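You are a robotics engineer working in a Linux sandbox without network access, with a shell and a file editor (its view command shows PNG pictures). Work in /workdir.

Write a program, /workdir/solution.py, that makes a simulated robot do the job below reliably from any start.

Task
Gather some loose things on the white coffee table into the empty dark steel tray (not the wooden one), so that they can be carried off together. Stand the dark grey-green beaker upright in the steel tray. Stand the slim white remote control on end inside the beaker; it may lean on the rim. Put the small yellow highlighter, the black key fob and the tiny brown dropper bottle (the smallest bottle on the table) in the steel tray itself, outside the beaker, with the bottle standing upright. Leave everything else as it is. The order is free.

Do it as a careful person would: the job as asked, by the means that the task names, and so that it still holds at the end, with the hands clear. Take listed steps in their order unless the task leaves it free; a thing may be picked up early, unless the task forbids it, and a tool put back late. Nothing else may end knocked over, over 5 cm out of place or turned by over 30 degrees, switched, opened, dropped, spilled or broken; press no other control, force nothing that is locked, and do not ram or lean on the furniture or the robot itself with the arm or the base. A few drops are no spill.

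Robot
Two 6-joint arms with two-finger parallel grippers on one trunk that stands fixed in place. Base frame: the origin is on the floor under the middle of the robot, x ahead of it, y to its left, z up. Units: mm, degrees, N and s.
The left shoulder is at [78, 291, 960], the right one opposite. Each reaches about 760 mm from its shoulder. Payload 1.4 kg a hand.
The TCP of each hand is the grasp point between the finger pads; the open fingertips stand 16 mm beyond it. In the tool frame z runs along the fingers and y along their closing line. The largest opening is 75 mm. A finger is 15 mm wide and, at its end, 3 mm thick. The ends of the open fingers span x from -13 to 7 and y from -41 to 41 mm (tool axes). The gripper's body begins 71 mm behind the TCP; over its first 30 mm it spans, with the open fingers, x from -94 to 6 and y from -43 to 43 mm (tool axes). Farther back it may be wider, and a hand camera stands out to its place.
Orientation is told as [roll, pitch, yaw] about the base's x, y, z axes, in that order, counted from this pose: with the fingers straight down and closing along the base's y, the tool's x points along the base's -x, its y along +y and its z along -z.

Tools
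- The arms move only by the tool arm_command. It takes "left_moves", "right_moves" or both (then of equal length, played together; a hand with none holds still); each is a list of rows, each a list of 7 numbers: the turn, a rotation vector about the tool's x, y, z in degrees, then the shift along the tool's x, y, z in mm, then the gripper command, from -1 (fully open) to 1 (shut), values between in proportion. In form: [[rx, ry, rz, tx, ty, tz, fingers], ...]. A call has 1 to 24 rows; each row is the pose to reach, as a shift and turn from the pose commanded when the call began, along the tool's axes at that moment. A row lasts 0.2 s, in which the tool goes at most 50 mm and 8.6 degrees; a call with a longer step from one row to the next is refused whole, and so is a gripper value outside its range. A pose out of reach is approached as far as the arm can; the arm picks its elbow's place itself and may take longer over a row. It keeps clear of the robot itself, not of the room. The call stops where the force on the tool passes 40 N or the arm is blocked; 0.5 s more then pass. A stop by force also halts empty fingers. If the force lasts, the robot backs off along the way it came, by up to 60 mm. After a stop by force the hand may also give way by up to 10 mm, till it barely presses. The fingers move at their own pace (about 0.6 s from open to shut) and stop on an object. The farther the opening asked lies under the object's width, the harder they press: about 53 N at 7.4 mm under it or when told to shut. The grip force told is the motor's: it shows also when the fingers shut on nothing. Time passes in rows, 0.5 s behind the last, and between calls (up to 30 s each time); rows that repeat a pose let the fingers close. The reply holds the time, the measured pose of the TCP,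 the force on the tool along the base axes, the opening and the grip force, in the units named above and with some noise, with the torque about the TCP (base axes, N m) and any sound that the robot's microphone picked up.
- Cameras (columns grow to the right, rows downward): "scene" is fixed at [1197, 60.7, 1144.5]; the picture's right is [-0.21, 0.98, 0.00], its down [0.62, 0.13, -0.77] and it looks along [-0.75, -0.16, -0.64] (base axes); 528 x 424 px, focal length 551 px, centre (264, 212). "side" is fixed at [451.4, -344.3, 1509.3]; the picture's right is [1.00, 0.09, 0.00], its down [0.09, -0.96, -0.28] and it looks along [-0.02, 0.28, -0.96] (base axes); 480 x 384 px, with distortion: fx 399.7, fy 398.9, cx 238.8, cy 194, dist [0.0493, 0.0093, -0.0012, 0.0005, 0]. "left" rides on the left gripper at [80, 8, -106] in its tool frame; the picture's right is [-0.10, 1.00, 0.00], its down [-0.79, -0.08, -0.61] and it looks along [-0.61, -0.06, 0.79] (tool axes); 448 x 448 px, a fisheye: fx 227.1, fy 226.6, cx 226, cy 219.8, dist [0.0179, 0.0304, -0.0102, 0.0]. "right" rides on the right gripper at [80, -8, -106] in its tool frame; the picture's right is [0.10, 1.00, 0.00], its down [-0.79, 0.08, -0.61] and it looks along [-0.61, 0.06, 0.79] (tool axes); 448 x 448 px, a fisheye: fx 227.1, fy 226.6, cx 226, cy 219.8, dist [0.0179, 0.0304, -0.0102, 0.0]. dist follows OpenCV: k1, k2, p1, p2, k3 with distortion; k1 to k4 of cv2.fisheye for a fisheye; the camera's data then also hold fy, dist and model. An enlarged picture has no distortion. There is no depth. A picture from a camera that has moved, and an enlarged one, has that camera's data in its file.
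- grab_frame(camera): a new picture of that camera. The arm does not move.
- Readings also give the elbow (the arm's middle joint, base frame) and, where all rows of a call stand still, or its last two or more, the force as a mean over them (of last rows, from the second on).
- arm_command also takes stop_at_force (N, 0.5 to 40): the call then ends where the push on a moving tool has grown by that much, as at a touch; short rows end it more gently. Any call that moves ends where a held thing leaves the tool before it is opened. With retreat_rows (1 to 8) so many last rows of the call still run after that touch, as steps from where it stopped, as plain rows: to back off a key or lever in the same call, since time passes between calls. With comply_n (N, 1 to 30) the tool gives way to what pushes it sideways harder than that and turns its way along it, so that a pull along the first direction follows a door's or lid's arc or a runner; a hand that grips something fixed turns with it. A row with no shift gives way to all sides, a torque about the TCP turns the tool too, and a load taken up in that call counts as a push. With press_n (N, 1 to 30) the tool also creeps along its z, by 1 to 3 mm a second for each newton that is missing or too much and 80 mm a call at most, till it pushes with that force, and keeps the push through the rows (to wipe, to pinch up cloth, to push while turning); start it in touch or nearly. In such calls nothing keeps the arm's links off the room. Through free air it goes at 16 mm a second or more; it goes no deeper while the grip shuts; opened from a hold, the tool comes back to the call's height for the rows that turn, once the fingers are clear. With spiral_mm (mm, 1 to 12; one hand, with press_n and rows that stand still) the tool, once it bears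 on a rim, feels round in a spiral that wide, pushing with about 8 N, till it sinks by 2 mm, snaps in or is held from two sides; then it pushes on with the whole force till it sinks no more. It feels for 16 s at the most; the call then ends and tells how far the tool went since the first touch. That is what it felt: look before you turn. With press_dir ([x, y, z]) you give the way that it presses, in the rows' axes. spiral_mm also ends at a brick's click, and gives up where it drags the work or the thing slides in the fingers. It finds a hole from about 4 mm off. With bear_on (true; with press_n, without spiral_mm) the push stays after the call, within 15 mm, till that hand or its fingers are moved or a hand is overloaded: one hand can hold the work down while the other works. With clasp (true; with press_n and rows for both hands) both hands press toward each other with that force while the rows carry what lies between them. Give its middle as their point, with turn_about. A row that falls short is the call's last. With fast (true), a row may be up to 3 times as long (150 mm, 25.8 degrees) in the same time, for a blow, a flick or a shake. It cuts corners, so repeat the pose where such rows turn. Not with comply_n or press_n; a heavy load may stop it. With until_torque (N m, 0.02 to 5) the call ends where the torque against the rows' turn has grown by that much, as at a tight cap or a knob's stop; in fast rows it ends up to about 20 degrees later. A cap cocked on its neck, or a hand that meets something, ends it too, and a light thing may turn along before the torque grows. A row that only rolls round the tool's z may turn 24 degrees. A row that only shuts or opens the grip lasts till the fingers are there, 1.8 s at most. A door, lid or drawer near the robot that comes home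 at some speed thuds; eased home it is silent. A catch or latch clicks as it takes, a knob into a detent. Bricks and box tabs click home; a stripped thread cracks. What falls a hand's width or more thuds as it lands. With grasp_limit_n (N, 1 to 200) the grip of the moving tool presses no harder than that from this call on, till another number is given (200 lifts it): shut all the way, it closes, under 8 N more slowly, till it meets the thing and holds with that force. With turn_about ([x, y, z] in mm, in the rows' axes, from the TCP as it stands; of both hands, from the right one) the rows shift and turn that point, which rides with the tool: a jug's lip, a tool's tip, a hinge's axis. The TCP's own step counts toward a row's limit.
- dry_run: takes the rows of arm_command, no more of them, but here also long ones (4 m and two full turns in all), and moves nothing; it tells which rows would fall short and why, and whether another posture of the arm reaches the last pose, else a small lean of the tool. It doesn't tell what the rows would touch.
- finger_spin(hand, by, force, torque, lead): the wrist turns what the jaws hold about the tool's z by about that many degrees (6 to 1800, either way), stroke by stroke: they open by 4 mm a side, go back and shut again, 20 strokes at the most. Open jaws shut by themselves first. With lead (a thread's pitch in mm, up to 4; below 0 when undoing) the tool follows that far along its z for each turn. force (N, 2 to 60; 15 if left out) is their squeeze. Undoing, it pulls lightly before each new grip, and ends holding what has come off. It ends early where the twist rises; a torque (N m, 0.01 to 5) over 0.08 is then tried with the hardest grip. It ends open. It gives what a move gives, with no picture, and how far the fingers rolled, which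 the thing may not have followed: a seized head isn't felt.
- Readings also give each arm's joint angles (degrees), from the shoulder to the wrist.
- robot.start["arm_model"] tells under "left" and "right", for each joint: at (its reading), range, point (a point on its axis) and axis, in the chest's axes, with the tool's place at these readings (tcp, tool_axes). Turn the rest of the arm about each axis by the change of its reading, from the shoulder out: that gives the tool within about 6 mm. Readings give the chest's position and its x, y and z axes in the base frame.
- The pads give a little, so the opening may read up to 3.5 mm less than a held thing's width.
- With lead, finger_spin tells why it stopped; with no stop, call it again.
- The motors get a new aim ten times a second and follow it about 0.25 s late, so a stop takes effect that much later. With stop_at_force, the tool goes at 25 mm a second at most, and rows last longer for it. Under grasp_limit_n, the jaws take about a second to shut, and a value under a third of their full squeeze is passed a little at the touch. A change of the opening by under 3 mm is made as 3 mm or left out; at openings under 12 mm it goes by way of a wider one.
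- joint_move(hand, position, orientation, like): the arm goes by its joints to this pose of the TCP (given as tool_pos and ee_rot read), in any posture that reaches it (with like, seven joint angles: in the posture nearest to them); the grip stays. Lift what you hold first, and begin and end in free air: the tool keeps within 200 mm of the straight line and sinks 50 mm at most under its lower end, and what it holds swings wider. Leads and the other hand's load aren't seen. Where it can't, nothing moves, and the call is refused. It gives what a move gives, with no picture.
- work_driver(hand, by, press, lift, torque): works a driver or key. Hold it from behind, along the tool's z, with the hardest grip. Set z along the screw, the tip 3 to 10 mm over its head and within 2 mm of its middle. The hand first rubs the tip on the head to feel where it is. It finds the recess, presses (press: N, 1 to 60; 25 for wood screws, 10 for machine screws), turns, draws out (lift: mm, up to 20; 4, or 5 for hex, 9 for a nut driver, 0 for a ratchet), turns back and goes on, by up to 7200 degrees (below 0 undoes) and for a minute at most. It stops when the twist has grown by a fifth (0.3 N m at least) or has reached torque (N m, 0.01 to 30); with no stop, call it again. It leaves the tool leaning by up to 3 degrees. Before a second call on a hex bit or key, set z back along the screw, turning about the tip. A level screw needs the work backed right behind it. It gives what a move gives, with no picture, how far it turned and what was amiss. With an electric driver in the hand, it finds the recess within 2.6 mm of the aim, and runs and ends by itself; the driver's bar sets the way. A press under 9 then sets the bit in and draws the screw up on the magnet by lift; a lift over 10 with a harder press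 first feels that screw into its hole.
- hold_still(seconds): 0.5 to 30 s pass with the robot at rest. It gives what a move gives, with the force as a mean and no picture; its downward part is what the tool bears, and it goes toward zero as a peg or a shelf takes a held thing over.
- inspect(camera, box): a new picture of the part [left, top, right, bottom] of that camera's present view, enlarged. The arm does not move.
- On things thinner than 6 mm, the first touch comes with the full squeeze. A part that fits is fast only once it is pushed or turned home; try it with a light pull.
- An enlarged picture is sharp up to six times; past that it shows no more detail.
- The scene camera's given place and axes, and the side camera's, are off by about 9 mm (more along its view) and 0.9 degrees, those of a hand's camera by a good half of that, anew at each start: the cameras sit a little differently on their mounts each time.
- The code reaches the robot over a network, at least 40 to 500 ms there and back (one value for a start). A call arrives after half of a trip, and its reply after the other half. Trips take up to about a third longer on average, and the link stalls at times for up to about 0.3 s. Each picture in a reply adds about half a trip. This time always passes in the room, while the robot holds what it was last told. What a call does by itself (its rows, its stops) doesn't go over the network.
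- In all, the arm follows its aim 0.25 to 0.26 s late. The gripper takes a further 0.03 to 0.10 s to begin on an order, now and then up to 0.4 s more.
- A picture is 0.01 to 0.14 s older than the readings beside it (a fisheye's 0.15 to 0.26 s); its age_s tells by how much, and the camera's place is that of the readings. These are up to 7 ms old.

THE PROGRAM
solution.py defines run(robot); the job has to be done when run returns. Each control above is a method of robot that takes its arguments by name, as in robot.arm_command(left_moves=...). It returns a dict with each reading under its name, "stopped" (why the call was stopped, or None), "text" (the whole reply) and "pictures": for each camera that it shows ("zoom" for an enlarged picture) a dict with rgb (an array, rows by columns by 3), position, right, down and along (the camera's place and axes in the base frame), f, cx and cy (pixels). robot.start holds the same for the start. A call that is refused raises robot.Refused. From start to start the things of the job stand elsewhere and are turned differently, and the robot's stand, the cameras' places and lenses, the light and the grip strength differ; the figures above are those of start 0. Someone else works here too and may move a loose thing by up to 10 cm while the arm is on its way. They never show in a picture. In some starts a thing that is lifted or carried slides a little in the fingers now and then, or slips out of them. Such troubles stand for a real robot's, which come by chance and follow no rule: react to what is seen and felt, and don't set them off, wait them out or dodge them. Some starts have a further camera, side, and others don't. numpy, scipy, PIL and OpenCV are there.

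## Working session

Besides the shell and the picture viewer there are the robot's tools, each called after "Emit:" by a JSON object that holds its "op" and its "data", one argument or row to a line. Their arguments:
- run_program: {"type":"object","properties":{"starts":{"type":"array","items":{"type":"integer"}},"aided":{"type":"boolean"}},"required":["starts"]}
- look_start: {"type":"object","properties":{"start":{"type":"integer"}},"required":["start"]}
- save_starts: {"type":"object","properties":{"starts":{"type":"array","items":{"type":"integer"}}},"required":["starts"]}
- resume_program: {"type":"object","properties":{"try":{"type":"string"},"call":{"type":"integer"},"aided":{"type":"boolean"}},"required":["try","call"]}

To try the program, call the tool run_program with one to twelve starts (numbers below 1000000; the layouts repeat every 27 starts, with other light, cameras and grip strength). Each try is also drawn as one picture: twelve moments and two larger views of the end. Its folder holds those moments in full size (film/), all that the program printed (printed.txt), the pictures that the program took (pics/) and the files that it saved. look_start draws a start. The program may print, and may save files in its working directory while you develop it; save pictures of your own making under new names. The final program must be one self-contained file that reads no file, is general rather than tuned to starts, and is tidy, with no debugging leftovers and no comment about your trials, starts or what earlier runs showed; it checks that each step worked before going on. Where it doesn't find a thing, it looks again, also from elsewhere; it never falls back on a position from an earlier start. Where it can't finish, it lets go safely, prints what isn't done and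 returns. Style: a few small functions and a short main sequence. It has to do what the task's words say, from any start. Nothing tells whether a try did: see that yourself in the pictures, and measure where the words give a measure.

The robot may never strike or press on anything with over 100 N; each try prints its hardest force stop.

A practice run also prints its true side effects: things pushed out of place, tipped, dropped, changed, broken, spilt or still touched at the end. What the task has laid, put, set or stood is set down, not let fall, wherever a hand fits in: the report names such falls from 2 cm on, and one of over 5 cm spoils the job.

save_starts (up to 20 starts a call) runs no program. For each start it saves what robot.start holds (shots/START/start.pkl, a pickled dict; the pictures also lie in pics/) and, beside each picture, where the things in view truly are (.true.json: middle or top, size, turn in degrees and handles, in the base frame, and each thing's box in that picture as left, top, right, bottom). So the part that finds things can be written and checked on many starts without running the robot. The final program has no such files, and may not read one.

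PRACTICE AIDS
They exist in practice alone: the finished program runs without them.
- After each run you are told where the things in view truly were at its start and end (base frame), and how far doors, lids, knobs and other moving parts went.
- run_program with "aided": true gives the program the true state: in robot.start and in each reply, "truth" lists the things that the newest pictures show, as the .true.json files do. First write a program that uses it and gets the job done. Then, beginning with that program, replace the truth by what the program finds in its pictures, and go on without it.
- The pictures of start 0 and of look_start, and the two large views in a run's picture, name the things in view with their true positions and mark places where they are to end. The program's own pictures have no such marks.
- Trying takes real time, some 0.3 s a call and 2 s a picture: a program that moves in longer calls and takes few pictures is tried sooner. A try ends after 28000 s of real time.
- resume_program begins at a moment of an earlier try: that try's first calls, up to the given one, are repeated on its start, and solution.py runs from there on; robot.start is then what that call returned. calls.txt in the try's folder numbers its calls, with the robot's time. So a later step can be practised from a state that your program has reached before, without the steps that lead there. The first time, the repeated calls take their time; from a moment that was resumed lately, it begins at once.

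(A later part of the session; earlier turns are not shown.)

View /workdir/v/a.jpg

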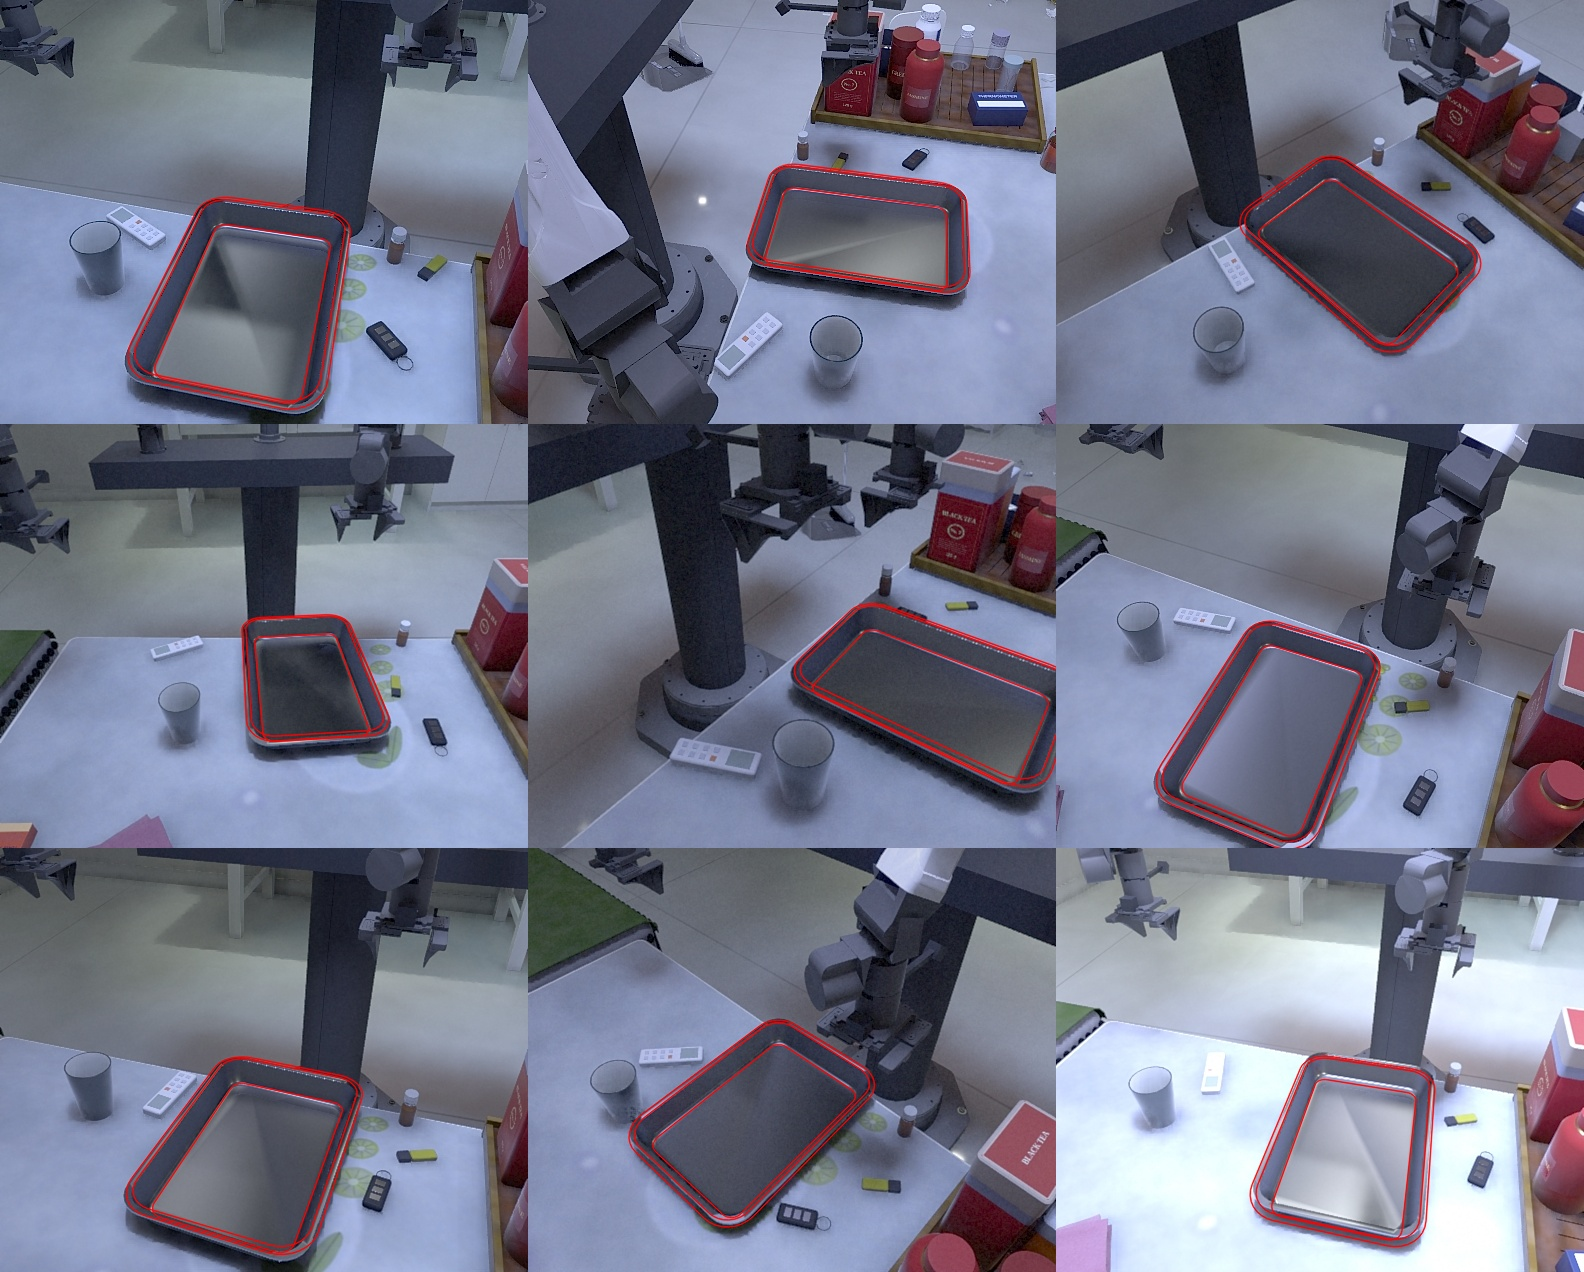

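```bash
cd /workdir && wc -l src/*.py && cat src/a_head.py src/b_models.py src/c_vision.py
```

```text
   98 src/a_head.py
   60 src/b_models.py
  156 src/c_vision.py
   31 src/d_arm.py
  110 src/e_hand.py
  253 src/f_plan.py
  164 src/g_see.py
  195 src/h_act.py
   45 src/i_main.py
 1112 total
"""Gather the beaker, remote control, highlighter, key fob and dropper bottle into the steel tray.

Poses are 4 x 4 matrices in the base frame, in mm and degrees. A hand's frame has its origin at the TCP, z back up
the fingers, y along their closing line and x away from the camera. A thing's frame has its origin at its middle.
"""
from collections import namedtuple
from itertools import product

import cv2
import numpy as np
from scipy.spatial.transform import Rotation

TABLE, FLOOR, RIM = 425.0, 429.0, 473.0         # heights of the table top and of the tray's floor and rim
TRAY_RIM, TRAY_FLOOR = (420, 290), (346, 220)   # length and width
OPEN = 75.0
SIDES = {'left': 1, 'right': -1}
UP = np.array([0.0, 0.0, 1.0])


class Setback(Exception):
    """A step did not work; the job goes on from a new look."""


# ---------------------------------------------------------------- geometry

def frame(x=0, y=0, z=0, roll=0, pitch=0, yaw=0):
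    """A pose, or an array of poses where the arguments are arrays."""
    six = np.stack(np.broadcast_arrays(x, y, z, roll, pitch, yaw), -1).astype(float)
    pose = np.tile(np.eye(4), (six.size // 6, 1, 1))
    pose[:, :3, :3] = Rotation.from_euler('xyz', six.reshape(-1, 6)[:, 3:], degrees=True).as_matrix()
    pose[:, :3, 3] = six.reshape(-1, 6)[:, :3]
    return pose.reshape(*six.shape[:-1], 4, 4)


def combine(*factors):
    """All products of one pose from each of the factors."""
    poses = np.eye(4)[None]
    for factor in factors:
        poses = (poses[:, None] @ np.reshape(factor, (1, -1, 4, 4))).reshape(-1, 4, 4)
    return poses


def apply(pose, points):
    return np.asarray(points, float) @ np.swapaxes(pose[..., :3, :3], -1, -2) + pose[..., None, :3, 3]


def shifted(pose, shift):
    pose = pose.copy()
    pose[..., :3, 3] += shift
    return pose


def turned(pose, rotation):
    pose = pose.copy()
    pose[..., :3, :3] = rotation @ pose[..., :3, :3]
    return pose


def spun(pose, yaw):
    """The pose turned on the spot about the vertical."""
    return turned(pose, frame(yaw=yaw)[:3, :3])


def distance(a, b):
    return np.linalg.norm((a - b)[..., :3, 3], axis=-1)


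def gap(a, b):
    """The level distance between two poses."""
    return np.linalg.norm(a[..., :2, 3] - b[..., :2, 3], axis=-1)


def heading(poses):
    return np.degrees(np.arctan2(poses[..., 1, 0], poses[..., 0, 0]))


def level(pose, height):
    return frame(*pose[:2, 3], height, yaw=heading(pose))


def turn(a, b):
    """The angle between two poses."""
    return np.degrees(np.arccos(np.clip(((a[..., :3, :3] * b[..., :3, :3]).sum((-1, -2)) - 1) / 2, -1, 1)))


def grid(x, y, z, step=12):
    """Points that fill a box with these ranges."""
    axes = [np.linspace(a, b, 1 + int(np.ceil(abs(b - a) / step))) for a, b in (x, y, z)]
    return np.stack(np.meshgrid(*axes), -1).reshape(-1, 3)


def unit(v):
    return v / np.linalg.norm(v, axis=-1, keepdims=True)


inv = np.linalg.inv


# ---------------------------------------------------------------- what the things look like

def outline(length, width, z, x=0, y=0, corner=0):
    n = 1 if corner == 0 else 3 if corner < 8 else 9
    angle = np.radians(np.arange(4)[:, None] * 90 + np.linspace(0, 90, n)).ravel()
    return np.c_[x + np.repeat([1, -1, -1, 1], n) * (length / 2 - corner) + corner * np.cos(angle),
                 y + np.repeat([1, 1, -1, -1], n) * (width / 2 - corner) + corner * np.sin(angle), np.full(4 * n, z)]


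def disc(diameter, z, x=0):
    return outline(diameter, diameter, z, x, corner=diameter / 2)


def solid(low, high, colour, *marks):
    """A convex part, with (outline, colour) marks on its top.

    A colour is counted from the table's; a single number is counted from the surface that the thing stands on.
    """
    return np.r_[low, high], colour, marks


def finger_model(opening):
    def section(side, z, back, thick):
        inner, outer = side * opening / 2, side * (opening / 2 + thick)
        return np.array([[-7, inner, z], [back, inner, z], [back, outer, z], [-7, outer, z]])
    cuts = [(-16, 5, 2.5), (0, 20, 6), (20, 39, 11), (40, 58, 20)]
    return [solid(section(side, *a), section(side, *b), (.12, .12, .12))
            for side in (-1, 1) for a, b in zip(cuts, cuts[1:])]


GRIPPER = [(grid((7, 7), (-110, 110), (45, 150)), (.12, .12, .12), ())]
REMOTE_KEYS = [(outline(9.5, 10.5, 8.5, x, y), (1.1, .55, .28) if (x, y) == (0, -8.3) else (1.05, 1, .95))
               for x in (0, -17, -34.2, -51.5) for y in (-8.3, 8.3)]
MODEL = {
    'remote': [solid(outline(134, 41, -7, corner=4), outline(134, 41, 5, corner=4), (1, .95, .95),
                     (outline(132, 39, 8, corner=4), (1.35, 1.25, 1.1)),
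                     (outline(38.5, 30, 8.5, 40.5), (.85, .9, .8)), *REMOTE_KEYS)],
    'fob': [solid(outline(68, 31.5, -6, corner=6), outline(68, 31.5, 4, corner=6), (.17, .16, .19),
                  *[(outline(11, 16, 7.5, x), (.42, .4, .36)) for x in (-16.2, 0, 16.2)]),
            solid(disc(25, -6, 47), disc(25, -5, 47), (.4, .4, .4), (disc(20, -5.5, 47), 1))],
    'highlighter': [solid(outline(45, 20.5, -5, -11, corner=3), outline(45, 20.5, 4, -11, corner=3), (.7, .7, .14)),
                    solid(outline(22, 19, -5, 22.5), outline(22, 19, 4.5, 22.5), (.2, .19, .2))],
    'bottle': [solid(disc(27.5, -35.5), np.r_[disc(27.5, 4), disc(21, 15)], (.36, .24, .2)),
               solid(disc(24, 15), disc(24, 16.5), (.7, .7, .7)), solid(disc(20, 16.5), disc(20, 20), (.2, .13, .11)),
               solid(disc(24, 20), disc(24, 35.5), (.68, .68, .68), (disc(23, 35.5), (1, 1, 1)))],
    'beaker': [solid(disc(62, -54), disc(81.4, 54), (.5, .52, .5),
                     (disc(81.4, 54), (.18, .24, .25)), (disc(76.8, 54), (.7, .72, .7)))],
    'tray': [solid(outline(*TRAY_RIM, -3, corner=55), outline(*TRAY_RIM, -2, corner=55), .45,
                   (outline(400, 270, 0, corner=45), .27), (outline(354, 224, FLOOR - RIM, corner=22), .38))],
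}
SIZE = {'remote': (135, 42, 17), 'fob': (70, 34, 15), 'highlighter': (68, 22, 12), 'bottle': (28, 28, 71),
        'beaker': (81, 81, 108)}
OPENING = {'remote': 66, 'fob': 58, 'highlighter': 46, 'bottle': 56, 'beaker': 40}      # of the fingers, round each
SMALL, FLAT = ('bottle', 'highlighter', 'fob'), ('highlighter', 'fob', 'remote')


def lies(name, pose):
    return name in FLAT or pose[2, 2] < .7


# ---------------------------------------------------------------- pictures

Picture = namedtuple('Picture', 'pose f centre fisheye rgb seen', defaults=(None, None, None))
LOOK_DOWN = frame(roll=180)


def picture(raw):
    pose = np.eye(4)
    pose[:3] = np.c_[raw['right'], raw['down'], raw['along'], raw['position']]
    return Picture(pose, np.array([raw['f'], raw.get('fy', raw['f'])]), np.array([raw['cx'], raw['cy']]) - .5,
                   raw['dist'] if raw.get('model') == 'fisheye' else None, raw['rgb'],
                   np.ones(raw['rgb'].shape[:2], np.uint8))


def project(pic, points):
    q = (np.asarray(points, float) - pic.pose[:3, 3]) @ pic.pose[:3, :3]
    if pic.fisheye is None:
        scale = 1 / np.maximum(q[..., 2], 1e-3)
    else:
        r = np.hypot(q[..., 0], q[..., 1]) + 1e-9
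        angle = np.arctan2(r, q[..., 2])
        scale = angle * np.polyval([*pic.fisheye[::-1], 1], np.minimum(angle, 1.3) ** 2) / r
    return q[..., :2] * scale[..., None] * pic.f + pic.centre


def ray(pic, pixels):
    d = (pixels - pic.centre) / pic.f
    return np.concatenate([d, np.ones_like(d[..., :1])], -1) @ pic.pose[:3, :3].T


def window(pic, points, grain, axes=None, margin=8):
    """The picture redrawn round some points at `grain` mm a pixel, as by a camera turned to them or to `axes`."""
    eye, middle = pic.pose[:3, 3], np.mean(points, 0)
    pose = np.eye(4) if axes is None else axes.copy()
    if axes is None:
        along = unit(middle - eye)
        down = unit(np.cross(along, pic.pose[:3, 0]))
        pose[:3, :3] = np.c_[np.cross(down, along), down, along]
    pose[:3, 3] = eye
    view = Picture(pose, (middle - eye) @ pose[:3, 2] / grain, np.zeros(2))
    uv = project(view, points).clip(-900, 900)
    view = view._replace(centre=margin - uv.min(0))
    grid = np.dstack(np.meshgrid(*map(np.arange, np.ptp(uv, axis=0).astype(int) + 2 * margin)))
    source = project(pic, eye + ray(view, grid)).clip(-1e4, 1e4).astype(np.float32)
    smooth = cv2.GaussianBlur(pic.rgb, (0, 0), max(.3, .45 * pic.f[0] * grain / np.linalg.norm(middle - eye)))
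    return view._replace(rgb=cv2.remap(smooth, source, None, cv2.INTER_LINEAR, borderMode=cv2.BORDER_REPLICATE),
                         seen=cv2.remap(pic.seen, source, None, cv2.INTER_NEAREST))


def corners(model, pose):
    return apply(pose, np.concatenate([part[0] for part in model]))


def draw(pic, model, pose, ground=1.0):
    """How the model would look in this picture, and which pixels it covers."""
    height, width = pic.seen.shape
    image = np.full((3 * height, 3 * width, 4), (150 * ground,) * 3 + (0,), np.uint8)
    eye = apply(inv(pose), pic.pose[None, :3, 3])[0]
    for points, colour, marks in sorted(model, key=lambda part: -np.linalg.norm(part[0].mean(0) - eye)):
        for points, colour in [(points, colour)] + [mark for mark in marks if eye[2] > mark[0][0, 2]]:
            uv = (48 * project(pic, apply(pose, points)) + 16).clip(-1e6, 1e6).astype(np.int32)
            colour = [ground * colour] * 3 if np.isscalar(colour) else colour
            cv2.fillConvexPoly(image, cv2.convexHull(uv), [150 * c for c in colour] + [255], shift=4)
    image = cv2.resize(image, (width, height), interpolation=cv2.INTER_AREA)
    return image[..., :3], (image[..., 3] > 0).astype(np.uint8)


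def grow(mask, pixels):
    return cv2.dilate(mask, cv2.getStructuringElement(cv2.MORPH_ELLIPSE, (2 * pixels + 1,) * 2))


def detail(rgb):
    """Edge directions and local colour contrast, which soft shadows and colour casts hardly change."""
    logs = np.log(cv2.GaussianBlur(rgb.astype(np.float32), (0, 0), 1.1) + 6)
    tones = cv2.transform(logs, np.float32([[.33, .33, .33], [1, -1, 0], [.4, .4, -.8]]))
    dx, dy = cv2.Sobel(tones, -1, 1, 0, scale=1 / 8), cv2.Sobel(tones, -1, 0, 1, scale=1 / 8)
    xx, yy, xy = (cv2.transform(part, np.ones((1, 3))) for part in (dx * dx, dy * dy, dx * dy))
    edges = np.dstack([xx - yy, 2 * xy]) / (xx + yy + .025 ** 2)[..., None]
    contrast = (tones - cv2.GaussianBlur(tones, (0, 0), 3.5)) * np.float32([4, 8, 8])
    return np.dstack([1.4 * edges, np.tanh(contrast)])


def search(view, model, poses, ground=1.0):
    """Slide the model, in each of the poses, over the view: (score, pose), best first."""
    seen = detail(view.rgb) * view.seen[..., None]
    power, found = (seen ** 2).sum(2), []
    for pose in poses:
        uv = project(view, corners(model, pose))
        width, height = np.ptp(uv, axis=0).astype(int) + 12
        if height > power.shape[0] or width > power.shape[1]:
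            continue
        patch = view._replace(centre=view.centre + 6 - uv.min(0), seen=np.empty((height, width)))
        rgb, cover = draw(patch, model, pose, ground)
        mask = grow(cover, 2).astype(np.float32)
        wanted = detail(rgb) * mask[..., None]
        own = (wanted ** 2).sum()
        score = sum(cv2.matchTemplate(seen[..., i], wanted[..., i], cv2.TM_CCORR) for i in range(5))
        score /= np.sqrt(own * (cv2.matchTemplate(power, mask, cv2.TM_CCORR) + .1 * own))
        for _ in range(3):
            _, best, _, at = cv2.minMaxLoc(score)
            cv2.circle(score, at, 20, 0, -1)
            depth = (inv(view.pose) @ pose)[2, 3]
            place = view.pose[:3, 3] + depth * ray(view, project(patch, pose[:3, 3]) + at)
            found.append((best, shifted(pose, place - pose[:3, 3])))
    return sorted(found, key=lambda match: -match[0])


def best(matches):
    return max(matches, key=lambda match: match[0])


def likeness(wanted, seen):
    """Up to 1 where both the edges and the colours agree; a shadow has only edges."""
    both, own, other = (np.add.reduceat((a * b).sum(0), [0, 2])
                        for a, b in ((wanted, seen), (wanted, wanted), (seen, seen)))
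    return float(np.sqrt(np.prod(both.clip(0) / np.sqrt(own * (other + .1 * own) + 1e-6))))


def refine(pic, model, pose, play, grains, ground=1.0, pivot=None, axes=None):
    """Fit the model to the picture from coarse to fine: (score, pose).

    `play` is the doubt in x, y, z, roll, pitch and yaw, in the model's own frame or in that of the pivot.
    """
    pivot = pose if pivot is None else pivot
    free, x, own = np.flatnonzero(play), np.zeros(6), inv(pivot) @ pose
    hold = (.03 / np.array(play, float)[free]) ** 2
    radius = np.linalg.norm(corners(model, own), axis=1).max()

    def drawn(x):
        return draw(view, model, pivot @ frame(*x) @ own, ground)

    def looks(x):
        wanted = detail(drawn(x)[0])[mask].ravel()
        return wanted / (np.linalg.norm(wanted) + 1e-6)

    for grain in grains:
        view = window(pic, corners(model, pivot @ frame(*x) @ own), grain, axes)
        whole = grow(drawn(x)[1], 4)
        mask = whole * view.seen > 0
        if mask.sum() < 30:
            return 0.0, pose
        seen = detail(view.rgb)[mask].ravel()
        steps = np.diag(.4 * grain * np.r_[1, 1, 1, [np.degrees(1 / radius)] * 3])[free]
        for _ in range(8):
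            now = looks(x)
            slope = np.array([(looks(x + s) - looks(x - s)) / (2 * s.sum()) for s in steps])
            gain = max(now @ seen, 1e-3)
            change = np.zeros(6)
            change[free] = np.linalg.solve(slope @ slope.T + np.diag(hold),
                                           slope @ (seen / gain - now) - hold * x[free])
            x = max((x + k * change for k in (0, 1, 3, 8)),
                    key=lambda x: looks(x) @ seen / gain - hold @ x[free] ** 2 / 2)
            if looks(x) @ seen < 1.002 * gain:
                break
    score = likeness(detail(drawn(x)[0])[mask], seen.reshape(-1, 5))
    return score * min(1, 2 * mask.sum() / whole.sum()) - 2 * hold @ x[free] ** 2, pivot @ frame(*x) @ own
```

```bash
cd /workdir && cat src/d_arm.py src/e_hand.py
```

```text
# ---------------------------------------------------------------- what the arms can reach

WRIST = [44, 0, 166.3]      # where the wrist's joints meet the hand, in its frame


def shoulder(side):
    return frame(60, 300 * SIDES[side], 960)


def bearing(side, poses):
    """The direction from the shoulder to the poses."""
    way = poses[..., :3, 3] - shoulder(side)[:3, 3]
    return np.degrees(np.arctan2(way[..., 1], way[..., 0]))


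def slack(side, poses):
    """How many degrees the joints stay from their nearest limit in these poses of the hand; below 0: out of reach."""
    upper, fore = 264, 252.2
    wrist = apply(poses, [WRIST])[..., 0, :] - shoulder(side)[:3, 3]
    out = unit(wrist * [1, 1, 0])
    r, across, z = (np.einsum('...i,...ij->j...', axis, poses[..., :3, :3]) for axis in (out, np.cross(UP, out), UP))
    lean = np.arctan2(-r[2], z[2])
    far, high = (wrist * out).sum(-1) - 20 - 74 * np.sin(lean), wrist[..., 2] + 74 * np.cos(lean)
    span = np.hypot(far, high)
    rise = np.arctan2(high, far) + np.arccos(np.clip((upper ** 2 + span ** 2 - fore ** 2) / (2 * upper * span), -1, 1))
    drop = np.arctan2(high - upper * np.sin(rise), far - upper * np.cos(rise))
    ahead = r * np.cos(lean) + z * np.sin(lean)
    rise, drop, lean, sideways, roll = np.degrees(
        [rise, drop, lean, np.arcsin(across[2].clip(-1, 1)), np.arctan2(ahead[1], ahead[0])])
    return np.min([rise + 28, (rise - drop - 12 - (span - upper - fore).clip(0)) / 2, 160 - rise + drop,
                   88 - abs(drop + 76.25 - lean), 88 - abs(sideways), 118 - abs(roll)], 0)
# ---------------------------------------------------------------- driving one hand

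def path(*stops, step=40):
    """Poses a row apart, from the first of the stops through the others. The wrist never rolls round behind."""
    def parts(pose):
        twist = np.degrees(np.arctan2(pose[1, 0] - pose[0, 1], pose[0, 0] + pose[1, 1]))
        swing = Rotation.from_matrix((pose @ frame(yaw=-twist))[:3, :3]).as_rotvec(degrees=True)
        return np.r_[pose[:3, 3], swing, twist]

    rows = []
    for a, b in zip(map(parts, stops), map(parts, stops[1:])):
        count = int(max(np.linalg.norm((b - a)[:3]) / step, np.linalg.norm((b - a)[3:]) / 6)) + 1
        rows.extend(np.linspace(a, b, count + 1)[1:])
    rows = np.array(rows)
    return turned(frame(*rows.T[:3], yaw=rows[:, 6]), Rotation.from_rotvec(rows[:, 3:6], degrees=True).as_matrix())


class Hand:
    """A hand and its camera. Its readings are off by `bias` and `tilt`, which are told anew from the pictures."""

    def __init__(self, robot, side):
        self.robot, self.side, self.reading = robot, side, robot.start
        self.bias, self.tilt, self.mount = np.zeros(3), np.eye(3), np.eye(4)
        self.asked, self.load, self.taken_at = OPEN, None, None
        camera = picture(robot.start['pictures'][side])
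        self.camera = camera._replace(pose=inv(self.read) @ camera.pose)

    @property
    def read(self):
        return frame(*self.reading[self.side + '_tool_pos'], *self.reading[self.side + '_ee_rot'])

    @property
    def pose(self):
        return self.as_true(self.read)

    @property
    def opening(self):
        return self.reading[self.side + '_opening']

    @property
    def push(self):
        return self.reading[self.side + '_contact_force'][2]

    def as_true(self, poses):
        return shifted(turned(poses, self.tilt), -self.bias)

    def as_read(self, poses):
        return shifted(turned(poses, self.tilt.T), self.bias)

    def slack(self, poses):
        return slack(self.side, self.as_read(poses))

    def is_at(self, pose):
        self.bias, self.tilt = (self.read - pose)[:3, 3], pose[:3, :3] @ self.read[:3, :3].T

    def send(self, steps):
        """Play poses that are counted from the hand as it stands."""
        rows = np.c_[Rotation.from_matrix(steps[:, :3, :3]).as_rotvec(degrees=True), steps[:, :3, 3]]
        rows = np.c_[rows * [-1, 1, -1, -1, 1, -1], np.full(len(rows), 1 - 2 * self.asked / OPEN)]
        try:
            self.reading = self.robot.arm_command(**{self.side + '_moves': rows.tolist()})
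        except self.robot.Refused as refusal:
            raise Setback(f'a move of the {self.side} arm was refused: {refusal}')
        if self.reading['stopped']:
            raise Setback(f"the {self.side} arm was stopped: {self.reading['stopped']}")

    def move(self, *stops, step=40):
        rows = np.r_[self.read[None], path(self.read, *map(self.as_read, stops), step=step)]
        for i in range(0, len(rows) - 1, 24):
            self.send(inv(rows[i]) @ rows[i + 1:i + 25])

    def reach(self, pose):
        """Move to the pose, and make up for what the joints' friction leaves undone."""
        for _ in range(4 if self.slack(pose) > 1 else 1):
            if distance(self.pose, pose) > 2.5 or turn(self.pose, pose) > 2:
                self.move(pose, step=20)

    def grip(self, opening):
        if self.asked != opening:
            self.asked = opening
            self.send(np.eye(4)[None])

    def look(self, points=None, behind=(), between=False):
        """A picture, enlarged round the points if any.

        The hand and each (model, pose) of `behind` count as unseen; the fingers hide nothing that is `between` them.
        """
        self.reading = self.robot.hold_still(seconds=.5)
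        if points is None:
            pic = picture(self.robot.grab_frame(camera=self.side)['pictures'][self.side])
            cv2.circle(pic.seen, tuple(pic.centre.astype(int)), 340, 0, 200)
        else:
            uv = project(self.camera, apply(inv(self.pose @ self.mount), points))
            half = np.clip(np.ptp(uv, axis=0).max() / 2, 37, 150)
            middle = np.clip((uv.min(0) + uv.max(0)) / 2, half, len(self.camera.seen) - half)
            box = np.r_[middle - half, middle + half].astype(int).tolist()
            pic = picture(self.robot.inspect(camera=self.side, box=box)['pictures']['zoom'])
        pic = pic._replace(pose=self.pose @ self.mount @ inv(self.read) @ pic.pose)
        for model, pose in [(GRIPPER + finger_model(self.opening) * (not between), self.pose), *behind]:
            pic.seen[grow(draw(pic, model, pose)[1], int(pic.f[0] / 60)) > 0] = 0
        return pic

    def calibrate(self):
        """Tell from the open fingertips how the camera sits on its mount."""
        self.grip(OPEN)
        pic = self.look(apply(self.pose, grid((-20, 7), (-52, 52), (-16, 10))), between=True)
        score, fingers = best(refine(pic, finger_model(OPEN), self.pose @ start, [8, 8, 8, 0, 0, 0], (3, 1.5, .7))
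                              for start in combine(frame(y=[-4, 4]), frame([-6, 6], 0, [9, -9])))
        if score > .25:
            self.mount = inv(fingers) @ self.pose @ self.mount
```

```bash
cd /workdir && cat src/f_plan.py src/g_see.py
```

```text
# ---------------------------------------------------------------- keeping clear of the room

CELL, MAP_CORNER, MAP_CELLS = 2.0, np.array([0, -800]), (800, 500)


def cells(points):
    return np.rint((points[..., :2] - MAP_CORNER) / CELL).astype(np.int32)


def hand_points(opening):
    """The fingers, and with some room round them the gripper's body, the wrist and the camera."""
    cuts = [(-16, 5, 3), (-8, 12, 4), (0, 20, 6), (10, 30, 8), (20, 39, 11), (30, 48, 15), (42, 60, 20), (57, 100, 28)]
    fingers = np.concatenate([grid((-7, back), (opening / 2, opening / 2 + thick), (z, z), 20)
                              for z, back, thick in cuts])
    camera = apply(combine(frame(-86, [-30, -10, 10, 30], 120), frame(pitch=np.arange(0, 360, 45))), [[19, 0, 0]])
    return np.r_[fingers, fingers * [1, -1, 1], grid((-12, 100), (-52, 52), (68, 68), 26), camera[:, 0],
                 grid((-50, 100), (-50, 50), (125, 125), 50), disc(100, 200, 44)[::4]]


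def thing_points(name):
    points = corners(MODEL[name], np.eye(4))
    return np.unique(np.round(np.r_[points, points * [.5, 1, 1], points * [0, 1, 1]] / 4), axis=0) * 4


class Terrain:
    """The height of everything on the table, seen from above."""

    def __init__(self, world, without=None):
        self.grown = {0: np.full(MAP_CELLS, TABLE, np.float32)}
        for k in np.linspace(0, 1, 13):
            size = np.array(TRAY_RIM) if k == 0 else (1 - k) * np.array([400, 270]) + k * np.array(TRAY_FLOOR)
            self.fill(apply(world['tray'], outline(*size, 0, corner=50 - 28 * k)), RIM + k * (FLOOR - RIM))
        for name in SIZE.keys() & world.keys() - {without}:
            points = corners(MODEL[name], world[name])
            self.fill(points, points[:, 2].max())
        for points in sum(world['clutter'].values(), []):
            self.fill(points, points[0, 2])

    def fill(self, points, height):
        cv2.fillConvexPoly(self.grown[0], cv2.convexHull(cells(points)), float(height))

    def above(self, points, margin):
        """How high the lowest of the points is over what stands within `margin` of it."""
        if margin not in self.grown:
            self.grown[margin] = grow(self.grown[0], int(margin / CELL))
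        at = cells(points).clip(0, np.array(MAP_CELLS[::-1]) - 1)
        return (points[..., 2] - self.grown[margin][at[..., 1], at[..., 0]]).min(-1)

    def strain(self, points, margins):
        """0 with the widest of the margins round the points, growing as they get less, infinite without any."""
        tight = sum(self.above(points, margin) < -2.5 for margin in margins)
        return np.where(tight < len(margins), tight ** 2, np.inf)


# ---------------------------------------------------------------- ways to hold a thing: poses of the hand and costs

def in_tray(world, pose):
    return bool((abs((inv(world['tray']) @ pose)[:2, 3]) < np.array(TRAY_RIM) / 2 - 15).all())


def surface(world, pose):
    return FLOOR if in_tray(world, pose) else TABLE


def rest_on(poses, points, height):
    """The poses raised or lowered till the lowest of their points is at this height."""
    return shifted(poses, (height - apply(poses, points)[..., 2].min(-1))[..., None] * UP)


def stretch(hand, poses):
    """The cost of coming near the joints' limits."""
    room = hand.slack(poses)
    return np.where(room > 1.5, np.maximum(8 - room, 0) ** 2 / 8, np.inf)


def across(world, name, along, pitches, rolls=0):
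    """Hand poses across the width of a thing that lies, with the fingertips down on the surface."""
    pose = world[name]
    axis = heading(pose if name in FLAT else pose @ frame(pitch=-90))
    poses = combine(frame(*pose[:3, 3], yaw=axis + [0, 180]), frame(along), frame(roll=rolls), frame(pitch=pitches),
                    frame(-2, 0, 9))
    return rest_on(poses, grid((-7, 5), np.array([-.5, .5]) * OPENING[name], (-16, -16), 80), surface(world, pose))


def grasps(world, name, hand):
    """The beaker by its rim, the standing bottle by its body, what lies across its width."""
    pose, turns, pitches = world[name], frame(yaw=np.arange(0, 360, 15)), np.arange(-55, 26, 5)
    if name == 'beaker':
        poses = combine(pose, turns, frame(0, [39.5, -39.5], 54, [-5, 5]), frame(pitch=pitches[2:12]), frame(-8, 0, -4))
    elif lies(name, pose):
        poses = across(world, name, [0, -10, -20], pitches, [0, -8, 8])
    else:
        poses = combine(pose, turns, frame(pitch=pitches[2:-3]), frame(-4, 0, 4))
    awkward = lies(name, pose) * (gap(poses, pose) / 15 + 40 * abs(poses[:, 2, 1]))
    return poses, 6 * (1 - poses[:, 2, 2]) + awkward + stretch(hand, poses)


def end_grasps(world, name, hand):
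    """The remote by one end, so that it hangs down when the fingers point ahead."""
    poses = across(world, name, 50, [10, 15, 20, 25])
    return poses, stretch(hand, poses)


def presses(world, name, hand):
    """One tip of the open fingers on a flat thing's nearer half. That reaches farther than any grasp."""
    length, width, height = SIZE[name]
    ends = shifted(world[name] @ frame([(width - length) / 2, (length - width) / 2]), height / 2 * UP)
    spot = min(ends, key=lambda end: gap(end, shoulder(hand.side)))
    aims = combine(frame(*spot[:3, 3], yaw=bearing(hand.side, spot) + np.arange(-30, 31, 10)),
                   frame(5, 0, 4, 0, np.arange(-54, -29, 4)))
    poses = np.concatenate([combine(aims, frame(yaw=-side * np.array([0, 20, 40, 60])), frame(7, side * 38.5, 16))
                            for side in (-1, 1)])
    room = hand.slack(poses)
    return poses, np.where(room > -8, np.maximum(5 - room, 0) ** 2, np.inf)


def as_held(world, name, hand):
    return hand.pose[None], np.zeros(1)


def opening(name, holds):
    return OPEN if holds is presses else OPENING[name]


# ---------------------------------------------------------------- places to put a thing: its poses and costs

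HOME = {'bottle': (10, 78), 'highlighter': (-125, -10), 'fob': (-105, 55), 'beaker': (60, -30)}   # wished-for spots


def spots(world, name, hand, places, height, yaws):
    """The thing at those of the places that the hand may reach, and the cost of its nearness to anything else."""
    goals = combine(places[gap(places, shoulder(hand.side)) < 640], frame(yaw=yaws))
    goals[:, 2, 3] = height + SIZE[name][2] / 2
    return goals, Terrain(world, name).strain(apply(goals, thing_points(name)), (4, 10, 16, 24, 32))


def tray_places(world, name, hand, home=None):
    floor = combine(world['tray'], frame(*grid((-155, 155), (-95, 95), (0, 0), 10).T))
    yaws = np.arange(0, 360, 20) if lies(name, world[name]) else heading(world[name]) + np.arange(-60, 61, 20)
    goals, costs = spots(world, name, hand, floor, FLOOR, yaws)
    costs = costs + gap(goals, world['tray'] @ frame(*home or HOME[name])) / 25
    if name == 'beaker':
        turns = bearing(hand.side, goals)[:, None] + [-30, -15, 0, 15, 30]
        costs = costs + stretch(hand, frame(goals[:, :1, 3], goals[:, 1:2, 3], FLOOR + 125, 0, -75, turns)).min(1)
    return goals, costs


def corner_cleared(world, name, hand):
    return tray_places(world, name, hand, home=(-110, -70))


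def in_beaker(world, name, hand):
    """The remote on end in the beaker, if need be leaning a little."""
    stand = frame(*world['beaker'][:2, 3], FLOOR + 5 + SIZE[name][0] / 2, yaw=np.arange(0, 360, 10))
    goals = combine(stand, frame(pitch=np.add.outer([-90, 90], [0, -5, 5, -10, 10]).ravel()), frame(roll=[0, 180]))
    return goals, 400 * (1 - abs(goals[:, 2, 0]))


def on_table(world, goals, costs, name):
    """Rule out places nearer to the table's edge than anything has been seen to stand."""
    return goals, np.where(apply(goals, thing_points(name))[..., 0].min(1) > world['edge'], costs, np.inf)


def handy_places(world, name, hand):
    """Places on the table where the thing lies well for its grasp: the remote across the arm, the others along it."""
    around = combine(frame(*world[name][:2, 3]), frame(*grid((-150, 90), (-120, 120), (0, 0), 15).T))
    goals, costs = spots(world, name, hand, around, TABLE, np.arange(0, 360, 20))
    askew = abs(np.sin(np.radians(heading(goals) - bearing(hand.side, goals) - 90 * (name == 'remote'))))
    wanted = 330 if name == 'remote' else 440
    costs = costs + 20 * askew + abs(gap(goals, shoulder(hand.side)) - wanted) / 15 + gap(goals, world[name]) / 50
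    return on_table(world, goals, costs, name)


def nearer_places(world, name, hand):
    """Places nearer to the shoulder, or with more room round them, that the thing can slide to in a straight line."""
    shifts = grid((-200, 60), (-140, 140), (0, 0), 10)
    goals = combine(frame(*shifts.T), world[name])
    terrain, now = Terrain(world, name), apply(world[name], thing_points(name))
    costs = terrain.strain(now + shifts[:, None], (4, 12, 24, 40)) + 3 * np.max(
        [terrain.strain(now + k * shifts[:, None], (0, 4)) for k in (.2, .4, .6, .8)], 0)
    costs = costs + np.maximum(gap(goals, shoulder(hand.side)) - 400, 0) / 8 + gap(goals, world[name]) / 50
    costs[gap(goals, world[name]) < 30] = np.inf
    return (goals, costs) if in_tray(world, world[name]) else on_table(world, goals, costs, name)


# ---------------------------------------------------------------- choosing the next step

Plan = namedtuple('Plan', 'name hand holds places grasp goal cost')


def change(poses, now):
    """A cost that makes a new plan keep to the pose already taken."""
    return np.minimum(gap(poses, now) + turn(poses, now), 40) / 10


def choose(world, name, hand, holds, places, keep=None):
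    """The cheapest pair of a hold and a place for which the hand reaches and fits at both ends, or None."""
    terrain, points = Terrain(world, name), hand_points(opening(name, holds))
    poses, costs = holds(world, name, hand)
    if holds is not as_held:
        costs = costs + terrain.strain(apply(poses, points), (2, 6, 10, 16, 22))
        costs = costs + turn(poses, hand.pose) / 100 + change(poses, hand.pose)
    usable = [i for i in np.argsort(costs)[:100] if costs[i] < np.inf]
    goals, goal_costs = places(world, name, hand)
    goal_costs = goal_costs + (0 if keep is None else change(goals, keep))
    goals, goal_costs = goals[np.isfinite(goal_costs)], goal_costs[np.isfinite(goal_costs)]
    if not usable or not len(goals):
        return None
    grips = inv(world[name]) @ poses[usable]
    totals = np.array([stretch(hand, goals @ grip) + cost + goal_costs for grip, cost in zip(grips, costs[usable])])
    order, plan = np.argsort(totals, axis=None)[:np.isfinite(totals).sum()], None
    for start in range(0, len(order), 500):
        i, j = np.unravel_index(order[start:start + 500], totals.shape)
        if plan and plan.cost <= totals[i[0], j[0]]:
            break
        way = [world[name] + k * (goals[j] - world[name]) for k in ((.25, .5, .75, 1) if holds is presses else (1,))]
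        full = totals[i, j] + np.max([terrain.strain(apply(w @ grips[i], points), (2, 6, 12, 20)) for w in way], 0)
        k = full.argmin()
        if full[k] < (plan.cost if plan else np.inf):
            plan = Plan(name, hand, holds, places, grips[i[k]], goals[j[k]], full[k])
    return plan


def finished(world, name):
    pose = world.get(name)
    if pose is None or not in_tray(world, pose):
        return False
    if name == 'remote':
        return finished(world, 'beaker') and bool(gap(pose, world['beaker']) < 30 and abs(pose[2, 0]) > .8)
    return name in FLAT or not lies(name, pose)


def next_step(world, hands, name):
    """Carry the thing to its place; else make room for it, lay it better on the table or slide it nearer."""
    hand, other = sorted(hands, key=lambda hand: gap(world[name], shoulder(hand.side)))
    final = (end_grasps, in_beaker) if name == 'remote' else (grasps, tray_places)
    plan = choose(world, name, hand, *final)
    placed = [thing for thing in SMALL if finished(world, thing)]
    if not plan and placed and choose({k: v for k, v in world.items() if k not in placed}, name, hand, *final):
        blocker = min(placed, key=lambda thing: gap(world[thing], shoulder(hand.side)))
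        plan = choose(world, blocker, other, *(presses, nearer_places) if blocker in FLAT else (grasps, corner_cleared))
    if not plan and name in FLAT:
        plan = choose(world, name, hand, grasps, handy_places) or choose(world, name, hand, presses, nearer_places)
    return plan


def next_plan(world, hands):
    """The first step that can be made: tall things go before the flat ones beside them, near ones before far ones."""
    flat = sorted({'highlighter', 'fob'} & world.keys(), key=lambda name: gap(world[name], shoulder('left')))
    for name in ['bottle', *flat, 'beaker'] + ['remote'] * finished(world, 'beaker'):
        plan = name in world and not finished(world, name) and next_step(world, hands, name)
        if plan:
            return plan
# ---------------------------------------------------------------- finding the things

SURE = .36      # the least score of a match that is believed
STEEL = .42     # the tray's brightness, counted from the table's


def ground(world, pose):
    """How bright the surface under a thing is."""
    return STEEL if in_tray(world, pose) else 1.0


def distinct(found, count, apart=25):
    """The best matches that are not at the same place."""
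    kept = []
    for score, pose in sorted(found, key=lambda match: -match[0]):
        if len(kept) < count and all(gap(pose, other) > apart for _, other in kept):
            kept.append((score, pose))
    return kept


def find_tray(pic):
    """The steel tray's score and pose in a picture whose camera may be tilted by some degrees."""
    found, eye = [], frame(*pic.pose[:3, 3])
    for roll, pitch in product((-4, 0, 4), repeat=2):
        tilt = eye @ frame(roll=roll, pitch=pitch) @ inv(eye)
        view = window(pic._replace(pose=tilt @ pic.pose), outline(700, 700, RIM, 540), 5, LOOK_DOWN)
        score, pose = search(view, MODEL['tray'], frame(540, 0, RIM, yaw=np.arange(-44, 45, 4)))[0]
        found.append((score, inv(tilt) @ pose))
    play = [20, 20, 10, 4, 4, 5]
    found = [refine(pic, MODEL['tray'], pose, play, (6, 3), axes=LOOK_DOWN) for _, pose in distinct(found, 4, -1)]
    return refine(pic, MODEL['tray'], best(found)[1], play, (1.8,), axes=LOOK_DOWN)


def find_clutter(pic, world, side):
    """The outlines of the wooden tray and of the tins on it, if their warm colours show on this side."""
    view = window(pic, outline(500, 400, RIM - 10, 520, world['tray'][1, 3] + 370 * side), 2.5, LOOK_DOWN)
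    plain = window(pic, apply(world['tray'], outline(400, 500, 0)), 5, LOOK_DOWN).rgb.reshape(-1, 3)
    white = np.median(plain[plain.sum(1) > np.percentile(plain.sum(1), 70)], 0)
    red, green, blue = np.log((cv2.GaussianBlur(view.rgb, (0, 0), 1) + 6.) / (white + 6)).transpose(2, 0, 1)
    warm = view.seen * (red - blue > .35) * (red - green > .12)
    for name in SIZE.keys() & world.keys():
        warm[grow(draw(view, MODEL[name], world[name])[1], 2) > 0] = 0
    patches = cv2.findContours(grow(warm, 1), cv2.RETR_EXTERNAL, cv2.CHAIN_APPROX_NONE)[0]
    patches = [patch[:, 0] for patch in patches if np.ptp(patch[:, 0], axis=0).max() > 50]
    if not patches:
        return []
    edge = view.pose[:3, 3] + ray(view, cv2.convexHull(np.concatenate(patches))[:, 0]) * (view.pose[2, 3] - RIM + 10)
    return [edge + 15 * UP, edge + [28, 28 * side, 235]]


def candidates(pic, world, name, side, toppled=False):
    """Where the thing may be, in the tray or on this side of it, going by a wide picture."""
    height = TABLE + SIZE[name][0 if toppled else 2] / 2
    area = grid((300, 740), world['tray'][1, 3] + side * np.array([-110, 400]), (height, height), 130)
    view = window(pic, area, 1.6 if name in SMALL else 2.5, LOOK_DOWN, margin=40)
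    flat = toppled or name in FLAT
    poses = frame(*area.mean(0), 0, 90 * toppled, np.arange(0, 360, 12)) if flat else frame(*area.T)
    found = [(score, pose) for shade in (1.0, STEEL) for score, pose in search(view, MODEL[name], poses, shade)
             if ground(world, pose) == shade]
    poses = [spun(pose, yaw) for _, pose in distinct(found, 5) for yaw in (0, 180)[:1 + flat]]
    return distinct([refine(pic, MODEL[name], pose, [8, 8, 0, 0, 0, 10 * flat], (2, 1.2), ground(world, pose),
                            level(pose, height)) for pose in poses], 3)


def surroundings(name, pose, doubt):
    return (corners(MODEL[name], pose)[:, None] + doubt * np.r_[np.eye(3), -np.eye(3)]).reshape(-1, 3)


def match(pic, name, pose, doubt, play, shades, pivot=None):
    """Seek the thing within about `doubt` of the pose, before any of these backgrounds: (score, pose)."""
    view, fits = window(pic, surroundings(name, pose, doubt), 1.2), []
    depths = np.outer([-.7, 0, .7], doubt * unit(pose[:3, 3] - pic.pose[:3, 3]))
    tries = [shifted(spun(pose, yaw), depth) for depth in depths for yaw in {-play[5], 0, play[5]}]
    for shade in shades:
        found = [m for m in search(view, MODEL[name], tries, shade) if distance(m[1], pose) < 1.8 * doubt]
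        for start in [pose] + [seen for _, seen in distinct(found, 2, 6)]:
            about = level(start, start[2, 3]) if pivot is None else pivot
            score, seen = refine(pic, MODEL[name], start, play, (2, 1.2), shade, about)
            fits.append((score - .04 * (distance(seen, pose) / doubt) ** 2, seen, shade, about))
    _, seen, shade, about = best(fits)
    return refine(pic, MODEL[name], seen, play, (.6,), shade, about)


def sight(world, hand, name, pose, doubt, behind=()):
    """Look closely for a thing that rests near this pose: (score, pose). The glossy beaker mirrors any background."""
    pic = hand.look(surroundings(name, pose, doubt), behind)
    shades = {1.0, STEEL} if name == 'beaker' else {ground(world, pose)}
    return match(pic, name, pose, doubt, [10, 10, 10, 2, 2, 10 * lies(name, pose)], shades)


def settled(seen, like):
    """The pose `like`, moved and turned on its surface to where the thing was seen."""
    return shifted(spun(like, heading(seen @ inv(like))), (seen - like)[:3, 3] * [1, 1, 0])


def take_bearings(world, hand, seen):
    """Tell the hand's tilt and height from the tray as seen, and put all that is known where this hand reads it."""
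    stance = frame(z=RIM) @ inv(seen) @ hand.pose
    origin = level(hand.read, 0) @ inv(level(stance, 0))
    change = origin @ frame(z=RIM) @ inv(world['tray'])
    world.update({name: change @ world[name] for name in MODEL.keys() & world.keys()}, by=hand)
    hand.is_at(origin @ stance)


def locate(world, hand, name, pic):
    """The thing's pose: where it was last, or else wherever the wide picture shows something like it."""
    def guesses():
        if name in world:
            yield world[name]
        for toppled in (False, True)[:1 + (name == 'bottle')]:
            yield from (pose for score, pose in candidates(pic, world, name, SIDES[hand.side], toppled) if score > .4)

    for guess in guesses():
        score, seen = sight(world, hand, name, guess, 20)
        if score > SURE:
            way = (seen - pic.pose)[:3, 3]
            return settled(shifted(seen, way * (guess - seen)[2, 3] / way[2]), guess)


def view_tray(world, hand, back=110, aside=130):
    """Take bearings from high beside the tray's near end. Returns the picture, or None if it shows no tray."""
    for attempt in range(2):
        x, y = world['tray'][:2, 3] + [-back, SIDES[hand.side] * aside]
        spots = frame(x - np.arange(0, 150, 15), y, 790, pitch=-5)
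        spot = spots[np.argmax(hand.slack(spots) > 3)]
        if attempt and gap(spot, hand.pose) < 40:
            break
        travel(world, hand, spot)
        pic, before = hand.look(behind=carried(world, hand)), hand.pose
        score, tray = find_tray(pic)
        if score < .28:
            return None
        take_bearings(world, hand, tray)
    return pic._replace(pose=hand.pose @ inv(before) @ pic.pose)


def look_round(world, hand, names, spot):
    """Seek the things from one spot, and return the names of those that it did not show."""
    side, pic, missing = SIDES[hand.side], view_tray(world, hand, *spot), []
    if pic is None:
        return names
    for name in names:
        elsewhere = name in world and side * (world[name] - world['tray'])[1, 3] < -150
        pose = world[name] if elsewhere else locate(world, hand, name, pic)
        if pose is None:
            missing.append(name)
        else:
            world[name] = pose
            world['edge'] = min(world['edge'], corners(MODEL[name], pose)[:, 0].min())
    world['clutter'][hand.side] = find_clutter(pic, world, side)
    return missing


def survey(world, hands):
    """Find the things anew, first with the first hand; what one spot doesn't show is sought from the others."""
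    missing = [name for name in SIZE if name != 'remote' or not finished(world, name)]
    for spot, (hand, other) in product([(110, 130), (140, 40), (70, 260)], [hands, hands[::-1]]):
        if SIDES[other.side] * (other.pose - world['tray'])[1, 3] < 240:
            travel(world, other, frame(380, world['tray'][1, 3] + 330 * SIDES[other.side], 820))
        missing = look_round(world, hand, missing, spot)
        if not missing:
            break
    for name in missing:
        world.pop(name, None)
```

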